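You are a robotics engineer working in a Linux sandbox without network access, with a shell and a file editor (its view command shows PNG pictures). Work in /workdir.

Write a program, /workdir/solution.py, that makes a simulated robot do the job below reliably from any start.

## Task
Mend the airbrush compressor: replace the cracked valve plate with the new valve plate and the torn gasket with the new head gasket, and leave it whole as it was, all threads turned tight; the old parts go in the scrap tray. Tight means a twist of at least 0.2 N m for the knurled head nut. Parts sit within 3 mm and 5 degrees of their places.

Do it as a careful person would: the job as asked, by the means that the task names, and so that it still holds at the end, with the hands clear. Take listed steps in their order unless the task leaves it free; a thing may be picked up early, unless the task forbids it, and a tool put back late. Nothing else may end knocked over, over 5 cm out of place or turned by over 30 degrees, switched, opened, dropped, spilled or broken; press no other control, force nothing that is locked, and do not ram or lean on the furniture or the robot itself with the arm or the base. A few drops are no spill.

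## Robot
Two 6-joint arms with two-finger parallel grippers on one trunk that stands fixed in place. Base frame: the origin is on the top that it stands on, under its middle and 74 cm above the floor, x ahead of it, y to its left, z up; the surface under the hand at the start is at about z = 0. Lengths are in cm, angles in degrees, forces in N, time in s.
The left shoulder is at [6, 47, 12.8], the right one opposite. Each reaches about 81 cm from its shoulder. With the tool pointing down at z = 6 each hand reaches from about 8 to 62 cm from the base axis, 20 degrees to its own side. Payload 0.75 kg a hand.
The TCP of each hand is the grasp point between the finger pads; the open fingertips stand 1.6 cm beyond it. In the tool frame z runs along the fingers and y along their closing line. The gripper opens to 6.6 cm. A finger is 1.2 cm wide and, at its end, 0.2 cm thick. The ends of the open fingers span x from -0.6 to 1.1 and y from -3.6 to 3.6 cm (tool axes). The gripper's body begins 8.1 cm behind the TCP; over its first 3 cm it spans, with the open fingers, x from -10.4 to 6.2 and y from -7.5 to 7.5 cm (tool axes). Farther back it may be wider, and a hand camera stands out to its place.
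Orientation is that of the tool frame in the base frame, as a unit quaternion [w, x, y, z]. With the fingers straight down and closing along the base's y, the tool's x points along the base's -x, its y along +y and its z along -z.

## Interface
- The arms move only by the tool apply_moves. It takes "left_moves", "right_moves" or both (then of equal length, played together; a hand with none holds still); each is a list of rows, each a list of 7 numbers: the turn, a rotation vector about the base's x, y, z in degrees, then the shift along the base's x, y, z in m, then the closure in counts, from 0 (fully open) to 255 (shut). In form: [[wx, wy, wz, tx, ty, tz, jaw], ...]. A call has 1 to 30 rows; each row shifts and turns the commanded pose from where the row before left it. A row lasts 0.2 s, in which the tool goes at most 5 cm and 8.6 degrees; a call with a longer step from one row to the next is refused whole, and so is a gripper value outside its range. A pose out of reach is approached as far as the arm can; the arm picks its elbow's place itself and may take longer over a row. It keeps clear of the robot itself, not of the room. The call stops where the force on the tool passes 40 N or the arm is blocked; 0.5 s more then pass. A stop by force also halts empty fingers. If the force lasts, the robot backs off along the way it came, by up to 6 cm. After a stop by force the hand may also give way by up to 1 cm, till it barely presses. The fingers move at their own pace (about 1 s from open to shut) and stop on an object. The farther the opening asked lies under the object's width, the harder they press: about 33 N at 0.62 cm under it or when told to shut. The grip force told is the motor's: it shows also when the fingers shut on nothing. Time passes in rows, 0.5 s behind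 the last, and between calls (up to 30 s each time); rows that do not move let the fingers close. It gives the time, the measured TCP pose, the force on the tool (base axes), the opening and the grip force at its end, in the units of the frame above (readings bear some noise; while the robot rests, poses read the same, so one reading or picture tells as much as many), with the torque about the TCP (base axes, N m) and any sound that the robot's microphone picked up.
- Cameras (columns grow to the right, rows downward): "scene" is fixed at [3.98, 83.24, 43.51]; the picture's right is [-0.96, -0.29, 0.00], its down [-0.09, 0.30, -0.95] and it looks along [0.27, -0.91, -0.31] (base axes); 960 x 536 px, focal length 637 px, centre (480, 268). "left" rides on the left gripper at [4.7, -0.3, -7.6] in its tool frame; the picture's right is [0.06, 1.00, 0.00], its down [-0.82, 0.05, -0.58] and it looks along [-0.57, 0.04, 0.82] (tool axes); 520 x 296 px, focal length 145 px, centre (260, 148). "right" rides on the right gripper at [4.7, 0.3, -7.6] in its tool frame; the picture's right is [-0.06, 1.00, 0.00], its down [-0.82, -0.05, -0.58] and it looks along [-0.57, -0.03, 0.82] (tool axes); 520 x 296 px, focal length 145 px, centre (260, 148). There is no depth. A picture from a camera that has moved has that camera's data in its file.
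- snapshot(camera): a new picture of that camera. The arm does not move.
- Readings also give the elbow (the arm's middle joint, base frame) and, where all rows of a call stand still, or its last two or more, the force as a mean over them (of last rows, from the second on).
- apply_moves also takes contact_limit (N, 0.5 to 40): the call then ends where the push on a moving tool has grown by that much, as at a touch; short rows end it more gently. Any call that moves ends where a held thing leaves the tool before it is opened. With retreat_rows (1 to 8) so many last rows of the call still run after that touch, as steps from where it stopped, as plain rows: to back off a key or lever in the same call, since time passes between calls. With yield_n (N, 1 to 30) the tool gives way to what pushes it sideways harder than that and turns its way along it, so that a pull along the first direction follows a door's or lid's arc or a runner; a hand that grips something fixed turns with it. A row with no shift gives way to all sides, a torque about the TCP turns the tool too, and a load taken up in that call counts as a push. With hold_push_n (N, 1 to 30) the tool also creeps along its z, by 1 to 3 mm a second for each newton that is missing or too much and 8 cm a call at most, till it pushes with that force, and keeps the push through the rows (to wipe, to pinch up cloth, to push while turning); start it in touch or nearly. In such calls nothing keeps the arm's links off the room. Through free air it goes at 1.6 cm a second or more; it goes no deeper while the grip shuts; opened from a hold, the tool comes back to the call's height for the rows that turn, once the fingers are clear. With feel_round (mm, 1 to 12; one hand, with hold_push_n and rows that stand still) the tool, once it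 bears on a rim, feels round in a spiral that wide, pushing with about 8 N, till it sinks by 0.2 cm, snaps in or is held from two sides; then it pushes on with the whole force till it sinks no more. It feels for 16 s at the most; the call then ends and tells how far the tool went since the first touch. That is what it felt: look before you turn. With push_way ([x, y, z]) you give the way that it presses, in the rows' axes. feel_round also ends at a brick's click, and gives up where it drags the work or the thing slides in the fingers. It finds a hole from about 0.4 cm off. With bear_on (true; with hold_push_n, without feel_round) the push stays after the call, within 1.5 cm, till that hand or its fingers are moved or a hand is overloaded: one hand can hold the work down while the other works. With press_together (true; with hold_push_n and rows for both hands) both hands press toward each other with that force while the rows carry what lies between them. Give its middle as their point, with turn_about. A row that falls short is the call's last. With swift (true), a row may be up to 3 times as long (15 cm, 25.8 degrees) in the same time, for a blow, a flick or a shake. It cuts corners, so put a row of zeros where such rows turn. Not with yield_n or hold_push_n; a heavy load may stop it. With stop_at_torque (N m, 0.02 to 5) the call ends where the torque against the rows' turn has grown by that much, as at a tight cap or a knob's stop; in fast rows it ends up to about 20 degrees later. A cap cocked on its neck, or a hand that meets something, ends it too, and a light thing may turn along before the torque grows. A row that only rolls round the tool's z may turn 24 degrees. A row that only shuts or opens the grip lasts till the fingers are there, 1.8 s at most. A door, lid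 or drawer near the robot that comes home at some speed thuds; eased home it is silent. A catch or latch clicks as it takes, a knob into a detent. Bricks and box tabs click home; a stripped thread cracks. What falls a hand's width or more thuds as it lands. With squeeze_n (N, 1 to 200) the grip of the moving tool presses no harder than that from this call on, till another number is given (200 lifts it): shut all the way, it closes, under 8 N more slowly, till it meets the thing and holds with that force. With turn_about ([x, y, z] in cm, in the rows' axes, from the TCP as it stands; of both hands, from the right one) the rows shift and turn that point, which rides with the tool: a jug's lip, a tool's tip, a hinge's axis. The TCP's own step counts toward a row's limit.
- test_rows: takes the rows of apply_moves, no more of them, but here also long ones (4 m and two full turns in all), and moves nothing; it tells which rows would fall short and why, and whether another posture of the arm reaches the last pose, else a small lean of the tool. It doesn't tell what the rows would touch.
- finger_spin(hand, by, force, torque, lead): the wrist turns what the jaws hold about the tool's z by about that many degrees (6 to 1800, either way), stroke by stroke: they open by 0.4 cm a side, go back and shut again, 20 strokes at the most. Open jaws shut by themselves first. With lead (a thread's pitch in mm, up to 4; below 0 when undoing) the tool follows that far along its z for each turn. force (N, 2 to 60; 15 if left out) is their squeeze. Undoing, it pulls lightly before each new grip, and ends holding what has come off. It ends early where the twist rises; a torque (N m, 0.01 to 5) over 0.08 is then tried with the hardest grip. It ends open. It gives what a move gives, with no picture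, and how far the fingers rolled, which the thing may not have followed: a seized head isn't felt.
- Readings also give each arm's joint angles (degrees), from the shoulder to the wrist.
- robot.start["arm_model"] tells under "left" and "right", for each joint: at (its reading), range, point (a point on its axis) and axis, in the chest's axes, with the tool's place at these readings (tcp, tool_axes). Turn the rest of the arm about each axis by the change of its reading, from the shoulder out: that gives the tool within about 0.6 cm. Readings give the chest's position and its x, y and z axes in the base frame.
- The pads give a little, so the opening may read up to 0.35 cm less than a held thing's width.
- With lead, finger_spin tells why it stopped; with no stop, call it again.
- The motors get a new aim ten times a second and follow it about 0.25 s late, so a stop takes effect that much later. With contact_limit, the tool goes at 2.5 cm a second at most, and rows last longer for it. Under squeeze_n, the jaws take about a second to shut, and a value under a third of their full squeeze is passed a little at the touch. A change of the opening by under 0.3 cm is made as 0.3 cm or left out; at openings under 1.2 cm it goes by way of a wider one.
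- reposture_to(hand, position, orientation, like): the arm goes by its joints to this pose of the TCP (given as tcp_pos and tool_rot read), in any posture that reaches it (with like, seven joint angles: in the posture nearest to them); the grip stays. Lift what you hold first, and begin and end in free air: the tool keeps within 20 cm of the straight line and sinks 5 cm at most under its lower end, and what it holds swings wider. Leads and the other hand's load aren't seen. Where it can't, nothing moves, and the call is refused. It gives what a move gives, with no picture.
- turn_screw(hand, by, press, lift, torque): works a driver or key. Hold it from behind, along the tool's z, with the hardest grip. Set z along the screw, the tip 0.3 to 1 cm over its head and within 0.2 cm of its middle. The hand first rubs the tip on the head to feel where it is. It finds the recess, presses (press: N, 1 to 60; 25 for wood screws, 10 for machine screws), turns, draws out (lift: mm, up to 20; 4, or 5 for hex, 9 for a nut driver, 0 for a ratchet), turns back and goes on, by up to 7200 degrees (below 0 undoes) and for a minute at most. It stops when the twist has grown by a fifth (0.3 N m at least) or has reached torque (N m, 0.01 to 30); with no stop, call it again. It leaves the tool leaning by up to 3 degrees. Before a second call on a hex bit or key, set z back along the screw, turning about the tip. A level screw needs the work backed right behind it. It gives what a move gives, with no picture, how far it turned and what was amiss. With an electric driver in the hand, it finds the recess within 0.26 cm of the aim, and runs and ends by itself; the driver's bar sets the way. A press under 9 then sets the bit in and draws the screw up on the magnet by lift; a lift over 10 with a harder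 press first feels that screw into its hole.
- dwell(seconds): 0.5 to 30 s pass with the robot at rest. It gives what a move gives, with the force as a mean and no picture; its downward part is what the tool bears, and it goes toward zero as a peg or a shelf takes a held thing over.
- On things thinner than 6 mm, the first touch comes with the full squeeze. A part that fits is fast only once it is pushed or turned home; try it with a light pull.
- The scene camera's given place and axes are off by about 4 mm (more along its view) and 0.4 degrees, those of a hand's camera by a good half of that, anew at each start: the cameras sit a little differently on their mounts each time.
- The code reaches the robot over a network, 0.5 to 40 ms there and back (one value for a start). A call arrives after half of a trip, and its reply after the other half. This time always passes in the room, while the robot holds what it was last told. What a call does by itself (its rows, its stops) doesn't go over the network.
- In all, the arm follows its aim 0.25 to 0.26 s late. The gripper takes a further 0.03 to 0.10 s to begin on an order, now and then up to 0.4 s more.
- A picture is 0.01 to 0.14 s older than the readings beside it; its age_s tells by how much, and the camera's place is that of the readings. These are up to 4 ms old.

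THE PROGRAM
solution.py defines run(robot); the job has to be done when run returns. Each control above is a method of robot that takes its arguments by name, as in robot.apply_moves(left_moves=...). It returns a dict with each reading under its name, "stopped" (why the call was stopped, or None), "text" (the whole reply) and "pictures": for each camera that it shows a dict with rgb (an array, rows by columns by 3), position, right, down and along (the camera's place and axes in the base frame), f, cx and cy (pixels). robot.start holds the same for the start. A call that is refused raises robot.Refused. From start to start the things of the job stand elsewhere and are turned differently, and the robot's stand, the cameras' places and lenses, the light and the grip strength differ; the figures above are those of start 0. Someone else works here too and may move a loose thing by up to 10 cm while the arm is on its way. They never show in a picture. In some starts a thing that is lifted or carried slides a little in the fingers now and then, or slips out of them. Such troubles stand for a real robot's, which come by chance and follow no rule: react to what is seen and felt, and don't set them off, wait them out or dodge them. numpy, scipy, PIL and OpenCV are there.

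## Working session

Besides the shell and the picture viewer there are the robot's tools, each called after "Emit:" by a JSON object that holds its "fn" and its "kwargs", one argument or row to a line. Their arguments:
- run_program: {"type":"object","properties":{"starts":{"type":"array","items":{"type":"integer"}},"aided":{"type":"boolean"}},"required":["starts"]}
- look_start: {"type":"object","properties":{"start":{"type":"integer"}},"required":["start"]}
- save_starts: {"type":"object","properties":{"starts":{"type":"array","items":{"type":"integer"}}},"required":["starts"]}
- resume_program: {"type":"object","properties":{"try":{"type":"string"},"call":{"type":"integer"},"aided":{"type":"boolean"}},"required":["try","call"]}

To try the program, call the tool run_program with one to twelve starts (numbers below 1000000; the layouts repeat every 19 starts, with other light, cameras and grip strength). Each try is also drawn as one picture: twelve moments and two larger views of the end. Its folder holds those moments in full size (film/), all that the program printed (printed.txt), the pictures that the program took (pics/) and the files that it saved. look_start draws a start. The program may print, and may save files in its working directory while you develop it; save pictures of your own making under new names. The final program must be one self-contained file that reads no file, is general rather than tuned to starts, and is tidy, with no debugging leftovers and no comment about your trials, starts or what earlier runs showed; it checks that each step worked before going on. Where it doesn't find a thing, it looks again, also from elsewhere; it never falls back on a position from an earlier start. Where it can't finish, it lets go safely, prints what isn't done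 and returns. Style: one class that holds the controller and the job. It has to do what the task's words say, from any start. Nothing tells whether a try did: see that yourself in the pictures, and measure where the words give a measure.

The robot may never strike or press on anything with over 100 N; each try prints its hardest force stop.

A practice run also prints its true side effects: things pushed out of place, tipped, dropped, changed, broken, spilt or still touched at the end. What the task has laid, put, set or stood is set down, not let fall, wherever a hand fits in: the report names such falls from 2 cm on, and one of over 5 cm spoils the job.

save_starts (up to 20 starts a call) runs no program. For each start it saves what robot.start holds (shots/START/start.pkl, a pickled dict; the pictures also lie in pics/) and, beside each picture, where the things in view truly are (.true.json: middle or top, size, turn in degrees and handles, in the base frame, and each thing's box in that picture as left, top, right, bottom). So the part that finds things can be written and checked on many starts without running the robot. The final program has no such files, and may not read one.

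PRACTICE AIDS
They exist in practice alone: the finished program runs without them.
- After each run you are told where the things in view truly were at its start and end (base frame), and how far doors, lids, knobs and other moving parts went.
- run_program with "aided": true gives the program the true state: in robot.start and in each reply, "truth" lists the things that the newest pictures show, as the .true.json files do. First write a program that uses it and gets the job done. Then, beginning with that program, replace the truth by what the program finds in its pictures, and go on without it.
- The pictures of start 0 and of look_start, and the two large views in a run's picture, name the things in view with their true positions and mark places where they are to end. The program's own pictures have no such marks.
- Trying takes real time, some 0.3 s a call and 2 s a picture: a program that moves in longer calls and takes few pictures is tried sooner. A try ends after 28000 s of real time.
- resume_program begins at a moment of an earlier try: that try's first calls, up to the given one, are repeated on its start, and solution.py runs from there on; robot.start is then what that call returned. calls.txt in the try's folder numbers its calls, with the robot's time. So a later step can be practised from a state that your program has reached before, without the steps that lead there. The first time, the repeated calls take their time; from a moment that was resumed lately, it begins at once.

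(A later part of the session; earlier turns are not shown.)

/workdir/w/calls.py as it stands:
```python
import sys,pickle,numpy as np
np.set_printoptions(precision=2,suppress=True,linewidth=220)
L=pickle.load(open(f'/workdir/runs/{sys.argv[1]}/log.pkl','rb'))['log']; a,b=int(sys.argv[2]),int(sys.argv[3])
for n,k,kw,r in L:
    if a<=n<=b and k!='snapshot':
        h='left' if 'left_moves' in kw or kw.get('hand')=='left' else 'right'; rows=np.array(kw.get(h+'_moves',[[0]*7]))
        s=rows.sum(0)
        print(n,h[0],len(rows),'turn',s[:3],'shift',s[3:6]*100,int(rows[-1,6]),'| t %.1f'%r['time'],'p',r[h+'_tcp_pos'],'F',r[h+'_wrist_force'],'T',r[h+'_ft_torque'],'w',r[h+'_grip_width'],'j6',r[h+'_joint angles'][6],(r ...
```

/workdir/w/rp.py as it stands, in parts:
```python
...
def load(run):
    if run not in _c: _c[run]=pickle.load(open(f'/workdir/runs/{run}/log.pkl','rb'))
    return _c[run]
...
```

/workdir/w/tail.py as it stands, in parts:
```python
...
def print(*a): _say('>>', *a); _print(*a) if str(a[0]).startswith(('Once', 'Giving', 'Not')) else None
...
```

```bash
cd /workdir/w; sed -n '/^DROP 109/,/STEP 2 /p' ../runs/025_start42/trace.txt | cut -c1-200 | head -60; sed -n '/identify 1669/,$p' ../runs/025_start42/trace.txt | cut -c1-260 | head -48
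```

```text
DROP 109 109 first nut | home from [-3.12 -0.06 20.53] to [-2.86  0.46 18.7 ] tilt 0 yaw -99.0 [39.3, -3.2, 18.7]
  travel 110 right [35.19 -7.84 25.    0.    0.    0.  ] miss [0.27 0.24 1.16] [ 1.   -0.67 -0.03]
  sight 111 compressor  True 0.61 1 chg [-0.    0.01  0.    0.    0.    0.12] off [-0.22 -0.42  0.6 ]
  sight 111 first nut compressor True 0.57 4 chg [-0.03 -0.01  0.    0.    0.    0.  ] ERR [-0.01  0.06  0.05] true [39.3, -3.2, 18.7] yaw -99.0 tilt 0
STEP 1 take the first nut off call 111 time 186.9
  travel 112 right [  38.84   -2.95   23.15    4.01   -2.99 -160.  ] miss [ 0.19 -0.1   1.24] [ 2.98 -2.96  0.07]
  sight 113 compressor  True 0.6 1 chg [-0.01  0.01  0.    0.    0.    0.07] off [-0.22 -0.41  0.67]
  lower 124 calls 11 until 1.90 got 1.95 miss [0.06 0.15] [ 2.6  -1.83 -0.14] F [3.8, 4.8, 4.2]
  sight 125 compressor  True 0.6 1 chg [ 0.01 -0.01  0.    0.    0.    0.01] off [-0.22 -0.41  0.68]
  lower 129 calls 4 until 0.00 got -0.16 miss [-0.09  0.1 ] [ 0.35 -0.11 -0.2 ] F [-2.5, -2.9, -1.8]
  settle 130 calls 1 [-0.09  0.1 ] [-0.08 -0.05] dz 0.17
  shut 131 first nut 2.47 32.8
REPLY 132 stopped in row 18 (right hand): the held thing left the tool; the commanded pose is now the measured one []
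>> Once more: the right hand did not finish its turn (stopped in row 18 (right hand): the held thing left the tool; the commanded pose is now the measured one).
STEP 1 take the first nut off call 133 time 214.1
  travel 134 right [  38.84   -2.95   23.15    4.01   -2.99 -160.  ] miss [-0.25  0.01 -0.39] [ 3.5  -2.39  0.43]
  sight 135 compressor  True 0.6 1 chg [-0.    0.    0.    0.    0.   -0.01] off [-0.22 -0.41  0.67]
  lower 141 calls 6 until 1.90 got 1.89 miss [0.13 0.11] [ 2.38 -1.79  0.21] F [3.0, 3.8, 3.8]
  sight 142 compressor  True 0.61 1 chg [-0.  0.  0.  0.  0. -0.] off [-0.23 -0.4   0.67]
  lower 146 calls 4 until 0.00 got -0.25 miss [-0.03  0.09] [ 0.33 -0.13  0.26] F [4.2, 4.3, 3.9]
  settle 148 calls 2 [-0.03  0.09] [-0.04 -0.1 ] dz 0.46
  shut 149 first nut 2.31 32.5
  settle 155 calls 2 [0.37 0.06] [-0.   -0.09] dz -0.05
  lift 159 calls 4 True [ 0.06 -0.09  3.13] F [2.1, 3.4, 0.2]
 route first nut park right park lean 12 to [ 22.5 -16.    0. ] 62 cpu 0.0
  travel 160 right [38.73 -3.1  22.74  9.62 -7.17  0.  ] miss [ 0.34 -0.03 -0.75] [-0.54  0.29 -0.68]
  sight 161 compressor  True 0.66 1 chg [-0.   -0.    0.    0.    0.   -0.02] off [-0.23 -0.41  0.65]
  lower 161 calls 0 until 2.20 got 2.01 miss [ 0.36 -0.06] [-0.57  0.36 -0.69] F [6.9, 9.7, 3.3]
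  sight 162 compressor  True 0.66 1 chg [ 0.   -0.    0.    0.    0.   -0.02] off [-0.22 -0.41  0.63]
  lower 167 calls 5 until -0.00 got 0.02 miss [-0.09 -0.05] [-0.21  0.    0.18] F [7.9, 11.1, 3.7]
  shut 168 first nut 2.27 32.9
>> Once more: the first nut has slipped out of the fingers.
  travel 171 right [35.19 -7.84 25.    0.    0.    0.  ] miss [0.26 0.28 0.23] [-0.22 -0.08 -0.01]
  sight 172 compressor  True 0.59 1 chg [-0.   -0.    0.    0.    0.   -0.06] off [-0.23 -0.41  0.57]
  sight 172 first nut compressor True 0.57 4 chg [-0.02  0.04  0.    0.    0.   -0.  ] ERR [ 0.04 -0.05  0.05] true [39.3, -3.1, 18.7] yaw 143.0 tilt 0
STEP 1 take the first nut off call 172 time 267.6
  travel 173 right [  38.85   -2.94   23.15    4.01   -2.99 -160.  ] miss [-0.14  0.04 -0.12] [ 4.59 -3.13  0.26]
  sight 174 compressor  True 0.58 4 chg [-0.   -0.    0.    0.    0.   -0.02] off [-0.23 -0.41  0.55]
  lower 180 calls 6 until 1.90 got 1.49 miss [0.03 0.06] [ 2.07 -1.71 -0.19] F [5.4, 6.8, 3.9]
  sight 181 compressor  True 0.59 1 chg [-0.01  0.01  0.    0.    0.   -0.01] off [-0.23 -0.41  0.54]
  lower 187 calls 6 until 0.00 got -0.60 miss [0.15 0.05] [ 0.22  0.1  -0.13] F [5.1, 6.7, 3.6]
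  settle 191 calls 4 [0.15 0.05] [0.05 0.09] dz 0.27
  shut 192 first nut 2.31 33.4
  settle 197 calls 1 [-0.29  0.11] [-0.03 -0.08] dz -0.01
  lift 202 calls 5 True [0.11 0.05 2.82] F [6.9, 8.6, 3.8]
 route first nut park right park lean 12 to [ 22.5 -16.    0. ] 62 cpu 0.0
  travel 203 right [38.73 -3.1  22.74  9.62 -7.17  0.  ] miss [ 0.22 -0.03 -0.74] [-0.73  0.22 -0.89]
  sight 204 compressor  True 0.62 1 chg [ 0.   -0.    0.    0.    0.    0.01] off [-0.23 -0.41  0.55]
  lower 204 calls 0 until 2.20 got 2.06 miss [ 0.23 -0.03] [-0.75  0.19 -0.82] F [6.3, 8.6, 1.6]
  sight 205 compressor  True 0.64 1 chg [ 0. -0.  0.  0.  0. -0.] off [-0.23 -0.41  0.55]
  lower 212 calls 7 until -0.00 got -0.14 miss [-0.07  0.  ] [-0.23  0.14  0.19] F [8.5, 10.0, 2.4]
  shut 213 first nut 2.5 32.9
  lift 216 calls 3 True [-0.2  -0.28  2.94] F [-7.3, -9.9, -6.0]
  sight 217 first nut right True 0.6 7 chg [ 0.14 -0.06  0.    0.    0.   -0.  ] ERR [ 0.09  0.07 -0.  ] true [39.1, -3.4, 21.7] yaw 96.0 tilt 1
  travel 218 right [ 22.29 -16.28   5.11  10.59  -5.64  -0.09] miss [ 0.1  -0.15  0.45] [ 0.44 -0.4  -0.41]
  sight 219 first nut right True 0.76 1 chg [-0.04  0.01  0.   -0.    0.   -0.  ] ERR [0.08 0.12 0.1 ] true [22.8, -16.4, 4.5] yaw 104.0 tilt 1
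  lower 227 calls 8 until -1.00 got 0.11 miss [0.03 0.01] [-0.03 -0.2   0.22] F [-2.1, -1.6, 4.3]
  lift 233 calls 5 True [-0.14  0.04  2.6 ] F [-0.8, -0.2, -5.3]
  sight 234 first nut table True 0.72 4 chg [-0.04  0.06 -0.01  0.    0.01 -0.  ] ERR [0.06 0.09 0.06] true [22.7, -16.2, 0.7] yaw 105.0 tilt 0
STEP 2 take the second nut off call 234 time 345.6
  identify 1669 second nut True 0.59 guess [ 22.69 -15.4    0.  ] table tilt 0 axis 0 ERR [-0.13  0.05 -0.05] true [23.1, -15.5, 0.7] yaw -142.0 tilt 180
STEP 16 screw the second nut tight call 1669 time 2013.7
 route second nut fit right fit lean 0 to [38.26 -9.13 18.1 ] 50 cpu 0.0
  travel 1671 right [ 22.76 -15.44   7.25   0.     0.   140.  ] miss [0.1  0.19 0.31] [ 0.69 -0.64 -0.07]
  sight 1672 second nut table True 0.72 4 chg [-0.11 -0.1   0.   -0.    0.01  0.  ] ERR [-0.06  0.18 -0.05] true [23.1, -15.5, 0.7] yaw -142.0 tilt 180
  lower 1679 calls 7 until 2.20 got 2.17 miss [ 0.07 -0.01] [-0.55  0.4   0.01] F [-1.5, -2.2, 1.7]
  sight 1680 second nut table True 0.75 1 chg [-0.01 -0.    0.02 -0.    0.01 -0.  ] ERR [-0.06  0.19 -0.03] true [23.1, -15.5, 0.7] yaw -142.0 tilt 180
  lower 1685 calls 5 until -0.00 got -0.02 miss [ 0.06 -0.03] [ 0.44 -0.01  0.1 ] F [-0.5, 1.2, 1.6]
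  shut 1686 second nut 2.31 32.5
  lift 1689 calls 3 True [-0.08  0.03  1.27] F [0.1, 1.2, -3.5]
  sight 1690 second nut right True 0.6 7 chg [ 0.04  0.03  0.    0.    0.   -0.  ] ERR [-0.03  0.17  0.05] true [23.0, -15.6, 1.9] yaw -138.0 tilt 180
  travel 1691 right [38.24 -9.19 22.61 -0.1   0.08  0.03] miss [-0.25 -0.05  0.15] [ 0.09 -0.11  0.52]
  sight 1692 second nut right True 0.64 7 chg [-0.04 -0.08  0.    0.01 -0.   -0.  ] ERR [-0.07  0.03  0.  ] true [38.4, -9.5, 21.7] yaw 70.0 tilt 179
  sight 1692 compressor  True 0.62 1 chg [ 0.   -0.01  0.    0.    0.   -0.05] off [-0.18 -0.36  0.68]
  lower 1696 calls 4 until 1.90 got 1.63 miss [0.07 0.17] [-0.06  0.05 -0.11] F [4.8, 7.4, 2.7]
  sight 1697 second nut right True 0.68 7 chg [-0.  0.  0.  0.  0. -0.] ERR [-0.08  0.03  0.08] true [38.7, -9.2, 20.3] yaw 70.0 tilt 180
  sight 1697 compressor  True 0.62 1 chg [0. 0. 0. 0. 0. 0.] off [-0.18 -0.36  0.68]
  lower 1698 calls 1 until 1.35 got 0.92 miss [0.15 0.02] [-0.46  0.36 -0.  ] F [8.9, 11.7, 4.3]
  sight 1699 second nut right True 0.56 7 chg [ 0.02  0.01  0.    0.   -0.01 -0.  ] ERR [-0.11 -0.    0.07] true [38.8, -9.3, 19.6] yaw 70.0 tilt 179
  sight 1699 compressor  True 0.6 1 chg [-0.  0.  0.  0.  0. -0.] off [-0.18 -0.36  0.68]
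  settle 1701 calls 2 [0.15 0.04] [0.06 0.02] dz -0.04
  lower 1708 calls 7 until 0.20 got 0.26 miss [-0.02  0.02] [ 0.1  -0.16 -0.01] F [6.4, 8.0, 3.4]
  lower 1719 calls 11 until -1.00 got -0.57 miss [-0.02  0.02] [ 0.74 -0.75 -0.03] F [-2.3, -2.3, -8.6]
  settle 1721 calls 1 [-0.35 -0.37] [-0.08 -0.07] dz 0.29
  lift 1725 calls 4 True [0.04 0.08 2.78] F [-6.5, -7.0, -3.8]
  sight 1726 compressor  True 0.56 4 chg [-0.  0.  0.  0.  0.  0.] off [-0.18 -0.36  0.68]
  sight 1726 second nut compressor True 0.48 4 chg [-0.16  0.1  -0.    0.   -0.01 -0.  ] ERR [-0.24 -0.09  0.65] true [38.6, -9.3, 18.1] yaw 70.0 tilt 180
  travel 1727 right [ 38.25  -9.13  23.15   0.     0.   160.  ] miss [-0.16 -0.12  0.15] [-0.07 -0.22 -0.44]
  sight 1728 compressor  True 0.55 4 chg [ 0. -0.  0.  0.  0.  0.] off [-0.18 -0.36  0.69]
  lower 1730 calls 2 until 1.90 got 1.89 miss [0.01 0.1 ] [-0.61  0.24  0.24] F [7.5, 9.7, 4.0]
  sight 1731 compressor  True 0.51 4 chg [ 0.   -0.    0.    0.    0.   -0.01] off [-0.17 -0.36  0.67]
  lower 1736 calls 5 until 0.00 got -0.12 miss [-0.08  0.07] [-0.24  0.03  0.26] F [8.3, 10.2, 3.4]
  shut 1742 second nut 2.55 8.6
  settle 1752 calls 1 [ 0.06 -0.19] [ 0.01 -0.01] dz -0.00
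  stroke 1752 at [38.13 -9.15 19.24] friction 0.08 wound 315 0.05/4.02 0.05/4.02 0.10/4.02 0.09/4.02 0.07/4.02 0.08/2.55 0.08/2.55 0.04/2.55 0.06/2.54 0.02/2.54 0.04/2.54 0.06/2.54
  shut 1753 second nut 2.54 9.0
  settle 1764 calls 2 [-0.03 -0.09] [0.01 0.  ] dz -0.54
  stroke 1764 at [38.17 -9.07 19.44] friction 0.08 wound 630 0.08/2.54 0.09/2.55 0.08/2.54 0.04/2.54 0.07/2.54 0.09/2.54 0.09/2.54
  shut 1765 second nut 2.54 8.7
  settle 1776 calls 2 [-0.1   0.14] [-0.04 -0.07] dz 0.42
  stroke 1776 at [38.17 -9.02 19.1 ] friction 0.08 wound 945 0.05/2.54 0.08/2.54 0.08/2.54 0.10/2.54 0.09/2.54 0.06/2.54 0.06/2.54
  shut 1777 second nut 2.54 8.6
  settle 1787 calls 1 [ 0.11 -0.06] [ 0.05 -0.01] dz -0.01
  stroke 1787 at [38.15 -9.1  19.27] friction 0.08 wound 1260 0.04/2.54 0.06/2.54 0.05/2.54 0.06/2.54 0.09/2.54 0.06/2.54 0.06/2.52
  shut 1788 second nut 2.52 9.1
  stroke 1797 at [38.28 -9.07 19.24] friction 0.08 wound 1575 0.09/2.52 0.09/2.51 0.06/2.51 0.09/2.51 0.11/2.51 0.07/2.37 0.07/2.37
  shut 1798 second nut 2.37 8.6
  settle 1817 calls 3 [0.08 0.14] [-0.03 -0.  ] dz -0.28
```

```bash
cd /workdir/w; python3 calls.py 025_start42 128 137 | cut -c1-230; python3 - <<'E'
import pickle
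L=pickle.load(open('/workdir/runs/025_start42/log.pkl','rb'))
for n in sorted(k for k in L['shots'] if 1660<k<2400 or 105<k<200):
    print(n,[(t['centre'],t['yaw'],t['tilt']) for t in L['shots'][n]['truth'] if 'nut' in t['name']])
E
```

```text
128 r 2 turn [-0.02 -0.02  0.27] shift [ 0.01  0.12 -0.22] 93 | t 205.8 p [39.18, -3.3, 19.74] F [-2.2, -2.9, -0.6] T [-0.03, 0.1, 0.1] w 4.2 j6 162.7  
129 r 2 turn [-0.01 -0.02  0.22] shift [ 0.    0.04 -0.17] 93 | t 206.8 p [39.09, -3.14, 19.2] F [-2.5, -2.9, -1.8] T [0.01, -0.04, -0.08] w 4.2 j6 162.7  
130 r 2 turn [0. 0. 0.] shift [ 0.39 -0.32  0.11] 93 | t 207.7 p [39.1, -3.29, 19.37] F [-3.8, -3.2, -1.7] T [-0.11, 0.01, -0.08] w 4.2 j6 162.2  
131 r 1 turn [0. 0. 0.] shift [0. 0. 0.] 255 | t 208.8 p [39.14, -3.29, 19.37] F [-5.6, -6.1, 0.7] T [0.16, 0.03, -0.03] w 2.47 j6 162.1  
132 r 30 turn [-14.65 -20.31 176.53] shift [ 0.   -0.01  0.05] 255 | t 213.1 p [37.19, -2.06, 19.13] F [2.8, 3.9, 2.0] T [-0.04, -0.03, 0.07] w 0.0 j6 61.9 stopped in row 18 (right hand): the held thing left the tool; the comm 
133 r 1 turn [0. 0. 0.] shift [0. 0. 0.] 212 | t 214.1 p [37.16, -2.03, 19.12] F [4.2, 5.5, 2.8] T [-0.07, 0.03, 0.08] w 1.1 j6 62.1  
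134 r 18 turn [  13.99   12.55 -101.05] shift [ 1.91 -1.28  4.01] 93 | t 218.3 p [38.93, -3.23, 22.77] F [-4.8, -4.8, -4.4] T [0.09, -0.02, 0.07] w 4.2 j6 162.2  
136 r 2 turn [-0.49  0.22 -0.28] shift [ 0.25 -0.05 -0.69] 93 | t 219.3 p [39.19, -3.33, 22.34] F [-6.1, -8.2, -5.8] T [0.03, 0.02, 0.07] w 4.2 j6 162.4  
137 r 2 turn [-0.31  0.35  0.02] shift [-0.31  0.3  -0.49] 93 | t 220.3 p [39.27, -3.23, 22.15] F [3.3, 4.3, 3.0] T [-0.1, -0.02, 0.06] w 4.2 j6 162.9  
111 [([39.3, -3.2, 18.7], -99.0, 0), ([38.7, -9.3, 18.1], -96.0, 0)]
113 [([39.3, -3.2, 18.7], -99.0, 0), ([38.7, -9.3, 18.1], -96.0, 0)]
125 [([39.3, -3.2, 18.7], -99.0, 0), ([38.7, -9.3, 18.1], -96.0, 0)]
135 [([39.3, -3.2, 18.7], -178.0, 0), ([38.7, -9.3, 18.1], -96.0, 0)]
142 [([39.3, -3.2, 18.7], -178.0, 0), ([38.7, -9.3, 18.1], -96.0, 0)]
161 [([39.3, -3.1, 18.7], 143.0, 0), ([38.7, -9.3, 18.1], -96.0, 0)]
162 [([39.3, -3.1, 18.7], 143.0, 0), ([38.7, -9.3, 18.1], -96.0, 0)]
172 [([39.3, -3.1, 18.7], 143.0, 0), ([38.6, -9.3, 18.1], -96.0, 0)]
174 [([39.3, -3.1, 18.7], 143.0, 0), ([38.6, -9.3, 18.1], -96.0, 0)]
181 [([39.3, -3.1, 18.7], 143.0, 0), ([38.6, -9.3, 18.1], -96.0, 0)]
1663 [([39.3, -3.1, 18.1], 82.0, 0), ([23.1, -15.5, 0.7], -142.0, 180)]
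1665 [([39.3, -3.1, 18.1], 82.0, 0), ([23.1, -15.5, 0.7], -142.0, 180)]
1667 [([39.3, -3.1, 18.1], 82.0, 0), ([23.1, -15.5, 0.7], -142.0, 180)]
1669 [([39.3, -3.1, 18.1], 82.0, 0), ([23.1, -15.5, 0.7], -142.0, 180)]
1672 [([39.3, -3.1, 18.1], 82.0, 0), ([23.1, -15.5, 0.7], -142.0, 180)]
1680 [([39.3, -3.1, 18.1], 82.0, 0), ([23.1, -15.5, 0.7], -142.0, 180)]
1690 [([39.3, -3.1, 18.1], 82.0, 0), ([23.0, -15.6, 1.9], -138.0, 180)]
1692 [([39.3, -3.1, 18.1], 82.0, 0), ([38.4, -9.5, 21.7], 70.0, 179)]
1697 [([39.3, -3.1, 18.1], 82.0, 0), ([38.7, -9.2, 20.3], 70.0, 180)]
1699 [([39.3, -3.1, 18.1], 82.0, 0), ([38.8, -9.3, 19.6], 70.0, 179)]
1726 [([39.3, -3.1, 18.1], 82.0, 0), ([38.6, -9.3, 18.1], 70.0, 180)]
1728 [([39.3, -3.1, 18.1], 82.0, 0), ([38.6, -9.3, 18.1], 70.0, 180)]
1731 [([39.3, -3.1, 18.1], 82.0, 0), ([38.6, -9.3, 18.1], 70.0, 180)]
2050 [([39.3, -3.1, 18.1], 82.0, 0), ([38.6, -9.2, 18.1], 177.0, 180)]
2054 [([39.3, -3.1, 18.1], 82.0, 0), ([38.6, -9.2, 18.1], 177.0, 180)]
```

```bash
cd /workdir/w; ls; wc -l core.py; sed -n 1,420p core.py
```

```text
bench.py
bench_before.txt
calls.py
core.py
core_019.py
core_021.py
core_024.py
core_024b.py
dp.py
dr.py
drop.py
dt.py
lag.py
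mk.py
off.py
plan_test.py
rp.py
t1.py
t2.py
t3.py
t4.py
t5.py
t6.py
t7.py
t8.py
tail.py
v1.py
v2.py
v3.py
v4.py
v5.py
v6.py
v7.py
1455 core.py
"""Mends the airbrush compressor: fits the new valve plate and head gasket and scraps the old ones.

Everything is found in the hand cameras' pictures by fitting shape models to colour edges. Each
sight of the compressor also refines the arms' joint offsets and the cameras' mounts.
Lengths are in cm and angles in degrees; a pose is a 4 x 4 matrix. A part's frame lies in the
middle of its underside, the compressor's on the table under its head, with x along the studs' line.
"""
from collections import namedtuple

import cv2
import numpy as np
from numpy.linalg import inv, norm
from scipy.spatial.transform import Rotation

HANDS = ('left', 'right')
JOINTS = [0, 1, 3, 4, 5, 6]                 # the readings that belong to real joints
SHOULDER = {'left': np.array([6, 47, 12.8]), 'right': np.array([6, -47, 12.8])}
REACH, CLOSEST = 59.5, 17.8                 # how far from its shoulder a wrist can work
WRIST, FINGERTIP, OPEN = 20., 1.6, 6.6
DOWN = np.diag([-1., 1, -1, 1])             # the tool pointing down, its camera looking along x

STUD, STUD_TIP = 3.1, 19.                   # the studs' distance from the middle, and their height
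THREAD, PITCH = .6, .1                      # how far a nut is screwed down, and how far by each turn
TURNS, STROKE = 360 * THREAD / PITCH, 315   # a stroke of whole eighths keeps the fingers on the knurl's flats
MARGIN = 1.3                                # room round the hand where it lays a part down
TOUCH = 8.5                                 # N of upward force beyond all friction
TIGHT = .33                                 # N m that the nuts are given, beyond the wrist's friction

# For picking up: the steepest lean, the least room and how far off the middle; the gentlest limits first.
LIMITS = (16, .2, 0), (28, .2, 0), (40, -.3, 2.5), (40, -1.5, 2.5)

# Where a part's holes are tried, one after the other, relative to where the studs are seen.
PROBES = [(0, 0)] * 2 + [(radius * np.cos(angle), radius * np.sin(angle)) for radius, count in ((.15, 4), (.28, 8))
                         for angle in np.arange(count) * 2 * np.pi / count]

# seat: height on the compressor; along: place on the studs' line; spare: left below the fingertips
Part = namedtuple('Part', 'length width height colour seat along spare', defaults=(0, 0, 0))
PARTS = {
    'cracked plate': Part(8.8, 5., .8, 'soot', 11.8),
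    'valve plate': Part(8.8, 5., .8, 'metal', 11.8),
    'torn gasket': Part(9.4, 5.8, .5, 'rust', 12.6, 0, -.15),
    'head gasket': Part(9.4, 5.8, .5, 'green', 12.6, 0, -.15),
    'cylinder head': Part(8.8, 5.2, 2.2, 'metal', 13.1, 0, .5),
    'head cover': Part(9.2, 5.6, 1., 'dark', 15.3, 0, .1),
    'first sleeve': Part(1.6, 1.6, 1.2, 'grey', 16.3, -STUD, .2),
    'second sleeve': Part(1.6, 1.6, 1.2, 'grey', 16.3, STUD, .2),
    'first nut': Part(2.6, 2.6, 1.3, 'brass', 17.5, -STUD, .15),
    'second nut': Part(2.6, 2.6, 1.3, 'brass', 17.5, STUD, .15),
    'scrap tray': Part(19., 15., 2.5, 'red'),
}
SPARES = ('valve plate', 'head gasket')
SCRAP = ('torn gasket', 'cracked plate')
COVERS = ('head cover', 'cylinder head')
SLEEVES = ('first sleeve', 'second sleeve')
NUTS = ('first nut', 'second nut')

# log red/green and its spread, log blue/green and its spread, range of log brightness over the table's
COLOURS = {
    'table': (-.21, .06, -.15, .06, -.9, .35), 'dark': (0, .07, .01, .07, -3, -.45),
    'metal': (0, .06, 0, .06, -.6, .6), 'grey': (0, .06, 0, .06, -1.1, .6), 'light': (0, .06, 0, .06, -.2, .7),
    'black': (0, .2, 0, .2, -4, -1.5), 'blue': (-.42, .2, .4, .16, -1.6, 0),
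    'brass': (.22, .12, -1.1, .4, -1, .5), 'green': (-.75, .2, -.4, .1, -.5, .5),
    'rust': (.4, .1, -.22, .08, -1.3, -.3), 'soot': (.17, .08, -.17, .08, -1.2, -.25),
    'red': (.9, .25, -.05, .1, -1.5, 0),
}
# Shapes of unknown colour: a 'hole' has edges, a 'mirror' only backs those of others, a 'mask' hides them.
SHADES = [*COLOURS, 'hole', 'mirror', 'mask']
TABLE, MIRROR, MASK = (SHADES.index(shade) for shade in ('table', 'mirror', 'mask'))
KINDRED = ('dark', 'metal', 'grey', 'light', 'black', 'hole', 'mirror', 'mask'), ('rust', 'soot')    # easily confused
MATCH, SURE = .36, .7                       # share of a model's edges borne out: at least, and beyond doubt

CELL = .5
GRID = np.stack(np.meshgrid(np.arange(0, 47, CELL), np.arange(-46, 46, CELL), [0.]), -1)[:, :, 0]


def pose(place=(0, 0, 0), turn=(0, 0, 0)):
    """The pose with that place and rotation vector."""
    matrix = np.eye(4)
    matrix[:3, :3] = cv2.Rodrigues(np.radians(np.asarray(turn, float)))[0]
    matrix[:3, 3] = place
    return matrix


def flat(x, y, yaw=0, z=0):
    return pose((x, y, z), (0, 0, yaw))


def raised(matrix, by):
    return pose((0, 0, by)) @ matrix


def turn_of(matrix):
    return Rotation.from_matrix(matrix[:3, :3]).as_rotvec(degrees=True)


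def twist_of(matrix):
    return np.r_[matrix[:3, 3], turn_of(matrix)]


def bearing(vector):
    return np.degrees(np.arctan2(vector[1], vector[0]))


def tilt_of(matrix):
    return np.degrees(np.arccos(np.clip(matrix[2, 2], -1, 1)))


def wrap(angle, span=360):
    return (angle + span / 2) % span - span / 2


def moved(matrix, points):
    return np.asarray(points) @ matrix[:3, :3].T + matrix[:3, 3]


def lattice(xs, ys, zs):
    return np.array([[x, y, z] for x in xs for y in ys for z in zs], float)


def box(x0, x1, y0, y1, z0, z1, rounding=0):
    """The corners of a box."""
    corners = lattice((x0 + rounding, x1 - rounding), (y0 + rounding, y1 - rounding), (z0 + rounding, z1 - rounding))
    if not rounding:
        return corners
    ways = np.array([[i, j, 3 - i - j] for i in range(4) for j in range(4 - i)], float)
    ways *= rounding / norm(ways, axis=1, keepdims=True)
    return (corners[:, None] + lattice(*[(-1, 1)] * 3)[:, None] * ways).reshape(-1, 3)


def rod(axis, a, b, radius, low, high, low_rounding=0, high_rounding=0):
    """The corners of a cylinder along 'x', 'y' or 'z' whose other two coordinates are a and b."""
    around = np.linspace(0, 2 * np.pi, 32, endpoint=False)
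    rings = []
    for end, way, rounding in ((low, 1, low_rounding), (high, -1, high_rounding)):
        for angle in np.radians([0, 30, 60, 90] if rounding else [0]):
            r, level = radius - rounding * (1 - np.sin(angle)), end + way * rounding * (1 - np.cos(angle))
            rings.append(np.c_[a + r * np.cos(around), b + r * np.sin(around), np.full(32, level)])
    return np.vstack(rings)[:, {'x': [2, 0, 1], 'y': [0, 2, 1], 'z': [0, 1, 2]}[axis]]


# A shape is a convex body: (corners, shade, layer). Higher layers hide lower ones.
BODY = [
    (box(-7.43, -4.59, -6.04, 6.04, 1.4, 1.61), 'dark', 3),
    (box(10.68, 13.52, -6.04, 6.04, 1.4, 1.61), 'dark', 3),
    (rod('x', 0, 5.93, 2.06, -14.3, -11.23, .3, .3), 'metal', 9),
    (rod('x', 0, 5.93, 3.98, -10.28, -4.62, .55), 'dark', 9),
    (box(-4.57, 4.3, -4.17, 4.17, 1.78, 9.88, .61), 'blue', 9),
    (rod('x', 0, 5.93, 4.46, 4.4, 11.59), 'blue', 9),
    (rod('x', 0, 5.93, 4.59, 11.59, 14.23, 0, .66), 'dark', 9),
    (box(7.87, 10.63, -7.53, -4.77, 6.15, 8.41), 'metal', 9),
    (rod('z', 9.25, -6.15, 1.05, 8.41, 10.05), 'dark', 9),
    (rod('y', 9.25, 7.38, 1.66, -9.03, -7.57), 'dark', 9),
    (rod('z', 0, 0, 2.6, 9.6, 11.4), 'mask', 11),
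]
PALM = lattice(np.linspace(-10.4, 6.2, 7), np.linspace(-7.5, 7.5, 7), (-7.8,))      # the gripper body's underside


class Mender:
    """The controller and the job.

    A LookupError means that a thing is not where it was taken to be, and the step is begun anew;
    a RuntimeError ends the job.
    """

    def __init__(self, robot):
        self.robot = robot
        self.reading = robot.start
        self.links = {hand: self.arm_links(hand) for hand in HANDS}
        self.aim = {hand: self.read_pose(hand) for hand in HANDS}      # the commanded poses
        self.jaw = {hand: 0 for hand in HANDS}
        # For each arm six joint offsets and its camera's shift and turn; then the compressor's x, y and yaw.
        self.state = np.zeros(27)
        self.spread = np.diag(np.r_[([2.5] * 6 + [.3] * 6) * 2, 50, 50, 90] ** 2)
        self.located = False
        # What bears each thing (the table, the compressor, the tray or a hand), and the thing's pose in that frame.
        # A part that has fallen and does not lie flat on the table is 'astray'.
        self.things = {name: ('compressor', self.seat(name)) for name in SCRAP + COVERS + SLEEVES + NUTS}
        self.lost = []                                                 # things whose place is in doubt
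        self.snags = []                                                # tool poses on the way to which something was met
        self.clearance = 1.7                                           # kept under the travelling hand
        self.wound = {name: TURNS for name in NUTS}                    # degrees that each nut is screwed down
        self.free = np.zeros(GRID.shape[:2], bool)                     # where the table was last seen bare

    # ---------------------------------------------------------------- where things are

    @staticmethod
    def is_round(name):
        return name in SLEEVES + NUTS

    @staticmethod
    def seat(name):
        return pose((PARTS[name].along, 0, PARTS[name].seat))

    def frame(self, bearer):
        if bearer in HANDS:
            return self.tool(bearer)
        return np.eye(4) if bearer in ('table', 'astray') else self.where(bearer)

    def where(self, name):
        if name == 'compressor':
            return flat(*self.state[24:])
        bearer, place = self.things[name]
        return self.frame(bearer) @ place

    @staticmethod
    def middle(name, place):
        return moved(place, (0, 0, PARTS[name].height / 2))

    @staticmethod
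    def turned(name, place, turn):
        """A part's pose after a turn about its middle, in its own axes."""
        half = PARTS[name].height / 2
        return place @ pose((0, 0, half), turn) @ pose((0, 0, -half))

    def corners(self, name):
        x, y = np.array(PARTS[name][:2]) / 2
        return moved(self.where(name), box(-x, x, -y, y, 0, PARTS[name].height))

    def on_its_side(self, name):
        return self.is_round(name) and self.things[name][0] == 'astray' and tilt_of(self.where(name)) > 45

    def note(self, name, bearer, place):
        self.things[name] = (bearer, inv(self.frame(bearer)) @ place)

    def borne_by(self, bearer):
        return [name for name in self.things if self.things[name][0] == bearer]

    def missed(self, name, how):
        """Notes that a thing has to be looked for, and returns the error to raise."""
        if name not in self.lost:
            self.lost.append(name)
        return LookupError(f'the {name} {how}')

    # ---------------------------------------------------------------- the arms' geometry

    def arm_links(self, hand):
        model, chest = self.reading['arm_model'][hand], np.array(self.reading['chest position'])
        axes = np.array(model['axis'], float)[JOINTS]
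        tool = pose(np.array(model['tcp']) + chest, turn_of(np.array(model['tool_axes']).T))
        return (np.array(model['at'])[JOINTS], np.array(model['point'])[JOINTS] + chest,
                axes / norm(axes, axis=1, keepdims=True), tool)

    def forward(self, hand, joints):
        """The tool's pose at these joint angles, and how it shifts and turns by a degree of each joint."""
        zero, points, axes, tool = self.links[hand]
        chain, pivots, ways = np.eye(4), [], []
        for angle, point, axis in zip(joints - zero, points, axes):
            pivots.append(moved(chain, point))
            ways.append(chain[:3, :3] @ axis)
            chain = chain @ pose(point, axis * angle) @ pose(-point)
        chain = chain @ tool
        return chain, np.c_[np.radians(np.cross(ways, chain[:3, 3] - pivots)), ways].T

    def inverse(self, hand, goal, joints):
        """The joint angles for a tool pose, from angles nearby."""
        for _ in range(4):
            now, slopes = self.forward(hand, joints)
            miss = np.r_[goal[:3, 3] - now[:3, 3], turn_of(goal @ inv(now))]
            joints = joints + np.clip(np.linalg.solve(slopes.T @ slopes + 1e-4 * np.eye(6), slopes.T @ miss), -20, 20)
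        return joints

    def displacement(self, hand, joints, by):
        """How the hand is displaced when its joints stand by that much off these angles."""
        return self.forward(hand, joints + by)[0] @ inv(self.forward(hand, joints)[0])

    @staticmethod
    def share(hand):
        """The entries of the state that hold an arm's errors."""
        return np.arange(12) + 12 * HANDS.index(hand)

    def joints(self, hand):
        return np.array(self.reading[hand + '_joint angles'], float)[JOINTS]

    def read_pose(self, hand):
        w, x, y, z = self.reading[hand + '_tool_rot']
        return pose(self.reading[hand + '_tcp_pos'], Rotation.from_quat([x, y, z, w]).as_rotvec(degrees=True))

    def tool(self, hand):
        """Where the tool truly is."""
        return self.displacement(hand, self.joints(hand), self.state[self.share(hand)[:6]]) @ self.read_pose(hand)

    def camera(self, picture, state=None):
        """Where the camera truly was."""
        errors = (self.state if state is None else state)[self.share(picture['hand'])]
        return (self.displacement(picture['hand'], picture['joints'], errors[:6]) @ picture['pose']
                @ pose(errors[6:9], errors[9:]))

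    def learn(self, picture, seen, weights):
        """Refines the state by a sight of the compressor (a Kalman filter). False if the sight cannot be right."""
        noise = 2 * inv(weights + 1e-4 * np.eye(6)) + np.diag([.015] * 3 + [.06] * 3) ** 2
        used = np.r_[self.share(picture['hand']), 24:27]

        def miss(state):
            return twist_of(inv(seen) @ inv(self.camera(picture, state)) @ flat(*state[24:]))

        for shifted in ((.01, .01, .03), (5, 5, 15)):
            spread, state = self.spread.copy(), self.state
            spread[used, used] += np.r_[[.07] * 6, [0] * 6, shifted] ** 2
            for _ in range(4):
                base, slopes = miss(state), np.zeros((6, 27))
                for index in used:
                    slopes[:, index] = (miss(state + .01 * np.eye(27)[index]) - base) / .01
                surprise = -base - slopes @ (self.state - state)
                trust = inv(slopes @ spread @ slopes.T + noise)
                gain = spread @ slopes.T @ trust
                state = self.state + gain @ surprise
            if surprise @ trust @ surprise < 45:
                spread -= gain @ slopes @ spread
                self.state, self.spread = state, (spread + spread.T) / 2
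                return True
        return False

    # ---------------------------------------------------------------- shape models

    def part_shapes(self, name):
        part = PARTS[name]
        x, y, z = part.length / 2, part.width / 2, part.height
        if name == 'scrap tray':
            return [(box(-x, x, -y, y, 0, z), part.colour, .1)]
        if self.on_its_side(name):
            return [(rod('z', 0, 0, y - .06, 0, z), part.colour, part.width)]
        if name in NUTS:
            shapes = [(rod('z', 0, 0, 1.27, 0, z, .1, .1), part.colour, z)]
        elif name in SLEEVES:
            top = 'light' if name in self.borne_by('compressor') else part.colour     # against the dark cover
            shapes = [(rod('z', 0, 0, .812, 0, z), 'mirror', z), (rod('z', 0, 0, .812, z, z), top, z + .01)]
        else:
            marks = [(rod('z', along, 0, .38, z, z), 'hole') for along in (-STUD, STUD)]
            if name.endswith('gasket'):
                marks.append((rod('z', 0, 0, 1.66, z, z), 'hole'))
            if name.endswith('plate'):
                marks += [(box(-1.2, 1.2, side - .33, side + .33, z, z), 'blue' if name in SPARES else 'dark')
                          for side in (-.77, .77)]
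            return [(box(-x, x, -y, y, 0, z), part.colour, z)] + [(*mark, z + .01) for mark in marks]
        if name not in self.borne_by('compressor'):
            shapes.append((rod('z', 0, 0, .32, z, z), 'black', z + .02))
        return shapes

    def compressor_shapes(self, without=None):
        fitted = self.borne_by('compressor')
        top = {name: self.things[name][1][2, 3] + PARTS[name].height for name in fitted}
        uppermost = max((name for name in fitted if not self.is_round(name)), key=top.get, default=None)
        shapes = BODY + [(box(-4.12, 4.12, -2.21, 2.21, 11.4, 11.8), 'mask' if fitted else 'metal', 11.8)]
        if not fitted:
            shapes.append((rod('z', 0, 0, 1.64, 11.8, 11.8), 'soot', 11.81))
        for name in fitted:
            if name != without:
                place, bare = self.things[name][1], self.is_round(name) or name == uppermost
                shapes += [(moved(place, corners), shade if bare else 'mask', layer + place[2, 3])
                           for corners, shade, layer in self.part_shapes(name)]
        for along in (-STUD, STUD):
            foot = max([11.8] + [top[name] for name in fitted if PARTS[name].along in (0, along)])
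            if foot < 17.2:
                shapes.append((rod('z', along, 0, .22, foot, 17.2), 'mask', 17.2))
            if foot < STUD_TIP - .1:
                shapes.append((rod('z', along, 0, .29, max(foot, 17.2), STUD_TIP, 0, .1), 'metal', STUD_TIP))
        return shapes

    @staticmethod
    def finger_shapes(opening):
        finger = np.array([[-.7, 0, 1.7], [1.2, 0, 1.7], [-.7, .4, 1.7], [1.2, .4, 1.7], [-1.3, -.1, -5],
                           [2, -.1, -5], [-1.3, 4, -4], [2.2, 4, -3.2], [2.2, 9, -4.6]]) + [0, opening / 2, 0]
        return [(corners, 'mask', 99) for corners in (finger, finger * [1, -1, 1], box(-6, 2, -9, 9, -7, -5.5))]

    def scenery(self, picture, without=None):
        """All that is known to be there but the one thing, as shapes in the camera's frame."""
        groups = [(self.where(name), self.part_shapes(name)) for name in self.things
                  if name != without and self.things[name][0] != 'compressor']
        if self.located and without != 'compressor':
            groups.append((self.where('compressor'), self.compressor_shapes(without)))
        camera = self.camera(picture)
        groups.append((camera @ inv(self.mount(picture)), self.finger_shapes(picture['opening'])))
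        return [(moved(inv(camera) @ place, corners), shade, layer + place[2, 3])
                for place, shapes in groups for corners, shade, layer in shapes]

    def mount(self, picture):
        """The camera's pose in the tool's frame."""
        errors = self.state[self.share(picture['hand'])]
        return picture['mount'] @ pose(errors[6:9], errors[9:])

    # ---------------------------------------------------------------- pictures

    def look(self, hand):
        """Takes a picture with a hand's camera."""
        picture = self.develop(hand, self.robot.snapshot(camera=hand)['pictures'][hand])
        if self.located:
            self.chart(picture)
        return picture

    def develop(self, hand, shot):
        """Rates each pixel for each shade, with the table's colour as the white balance."""
        logs = np.log(cv2.GaussianBlur(shot['rgb'].astype('f4'), (0, 0), .6) + 8)
        tints = np.stack([logs[..., 0] - logs[..., 1], logs[..., 2] - logs[..., 1], logs[..., 1]], -1)
        table = tints[((tints > [-.4, -.33, 4.4]) & (tints < [-.1, -.03, 6])).all(-1)]
        if len(table) > 2000:
            tints += [-.21, -.15, 0] - np.median(table, 0)
        else:
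            tints -= [0, 0, 5.17]
        red, blue, light = np.moveaxis(tints, -1, 0)
        likeness = []
        for mid_red, red_spread, mid_blue, blue_spread, darkest, lightest in COLOURS.values():
            distance = (((red - mid_red) / red_spread) ** 2 + ((blue - mid_blue) / blue_spread) ** 2
                        + ((light - np.clip(light, darkest, lightest)) / .15) ** 2)
            likeness.append(1 / (1 + (distance / 5) ** 2))
        likeness += [np.zeros_like(light)] * (len(SHADES) - len(COLOURS))
        place = pose(shot['position'], turn_of(np.stack([shot['right'], shot['down'], shot['along']], 1)))
        return dict(hand=hand, joints=self.joints(hand), pose=place, mount=inv(self.read_pose(hand)) @ place,
                    opening=self.reading[hand + '_grip_width'], rgb=shot['rgb'].astype('f4'),
                    likeness=np.stack(likeness, -1), focal=shot['f'], centre=np.array([shot['cx'], shot['cy']]) - .5)

    @staticmethod
    def project(picture, points):
        return points[..., :2] / np.maximum(points[..., 2:], .3) * picture['focal'] + picture['centre']

    @staticmethod
    def sample(image, pixels, blend=cv2.INTER_LINEAR):
        pixels = pixels.astype('f4')
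        return cv2.remap(image, pixels[..., 0], pixels[..., 1], blend)

    def paint(self, picture, shapes):
```

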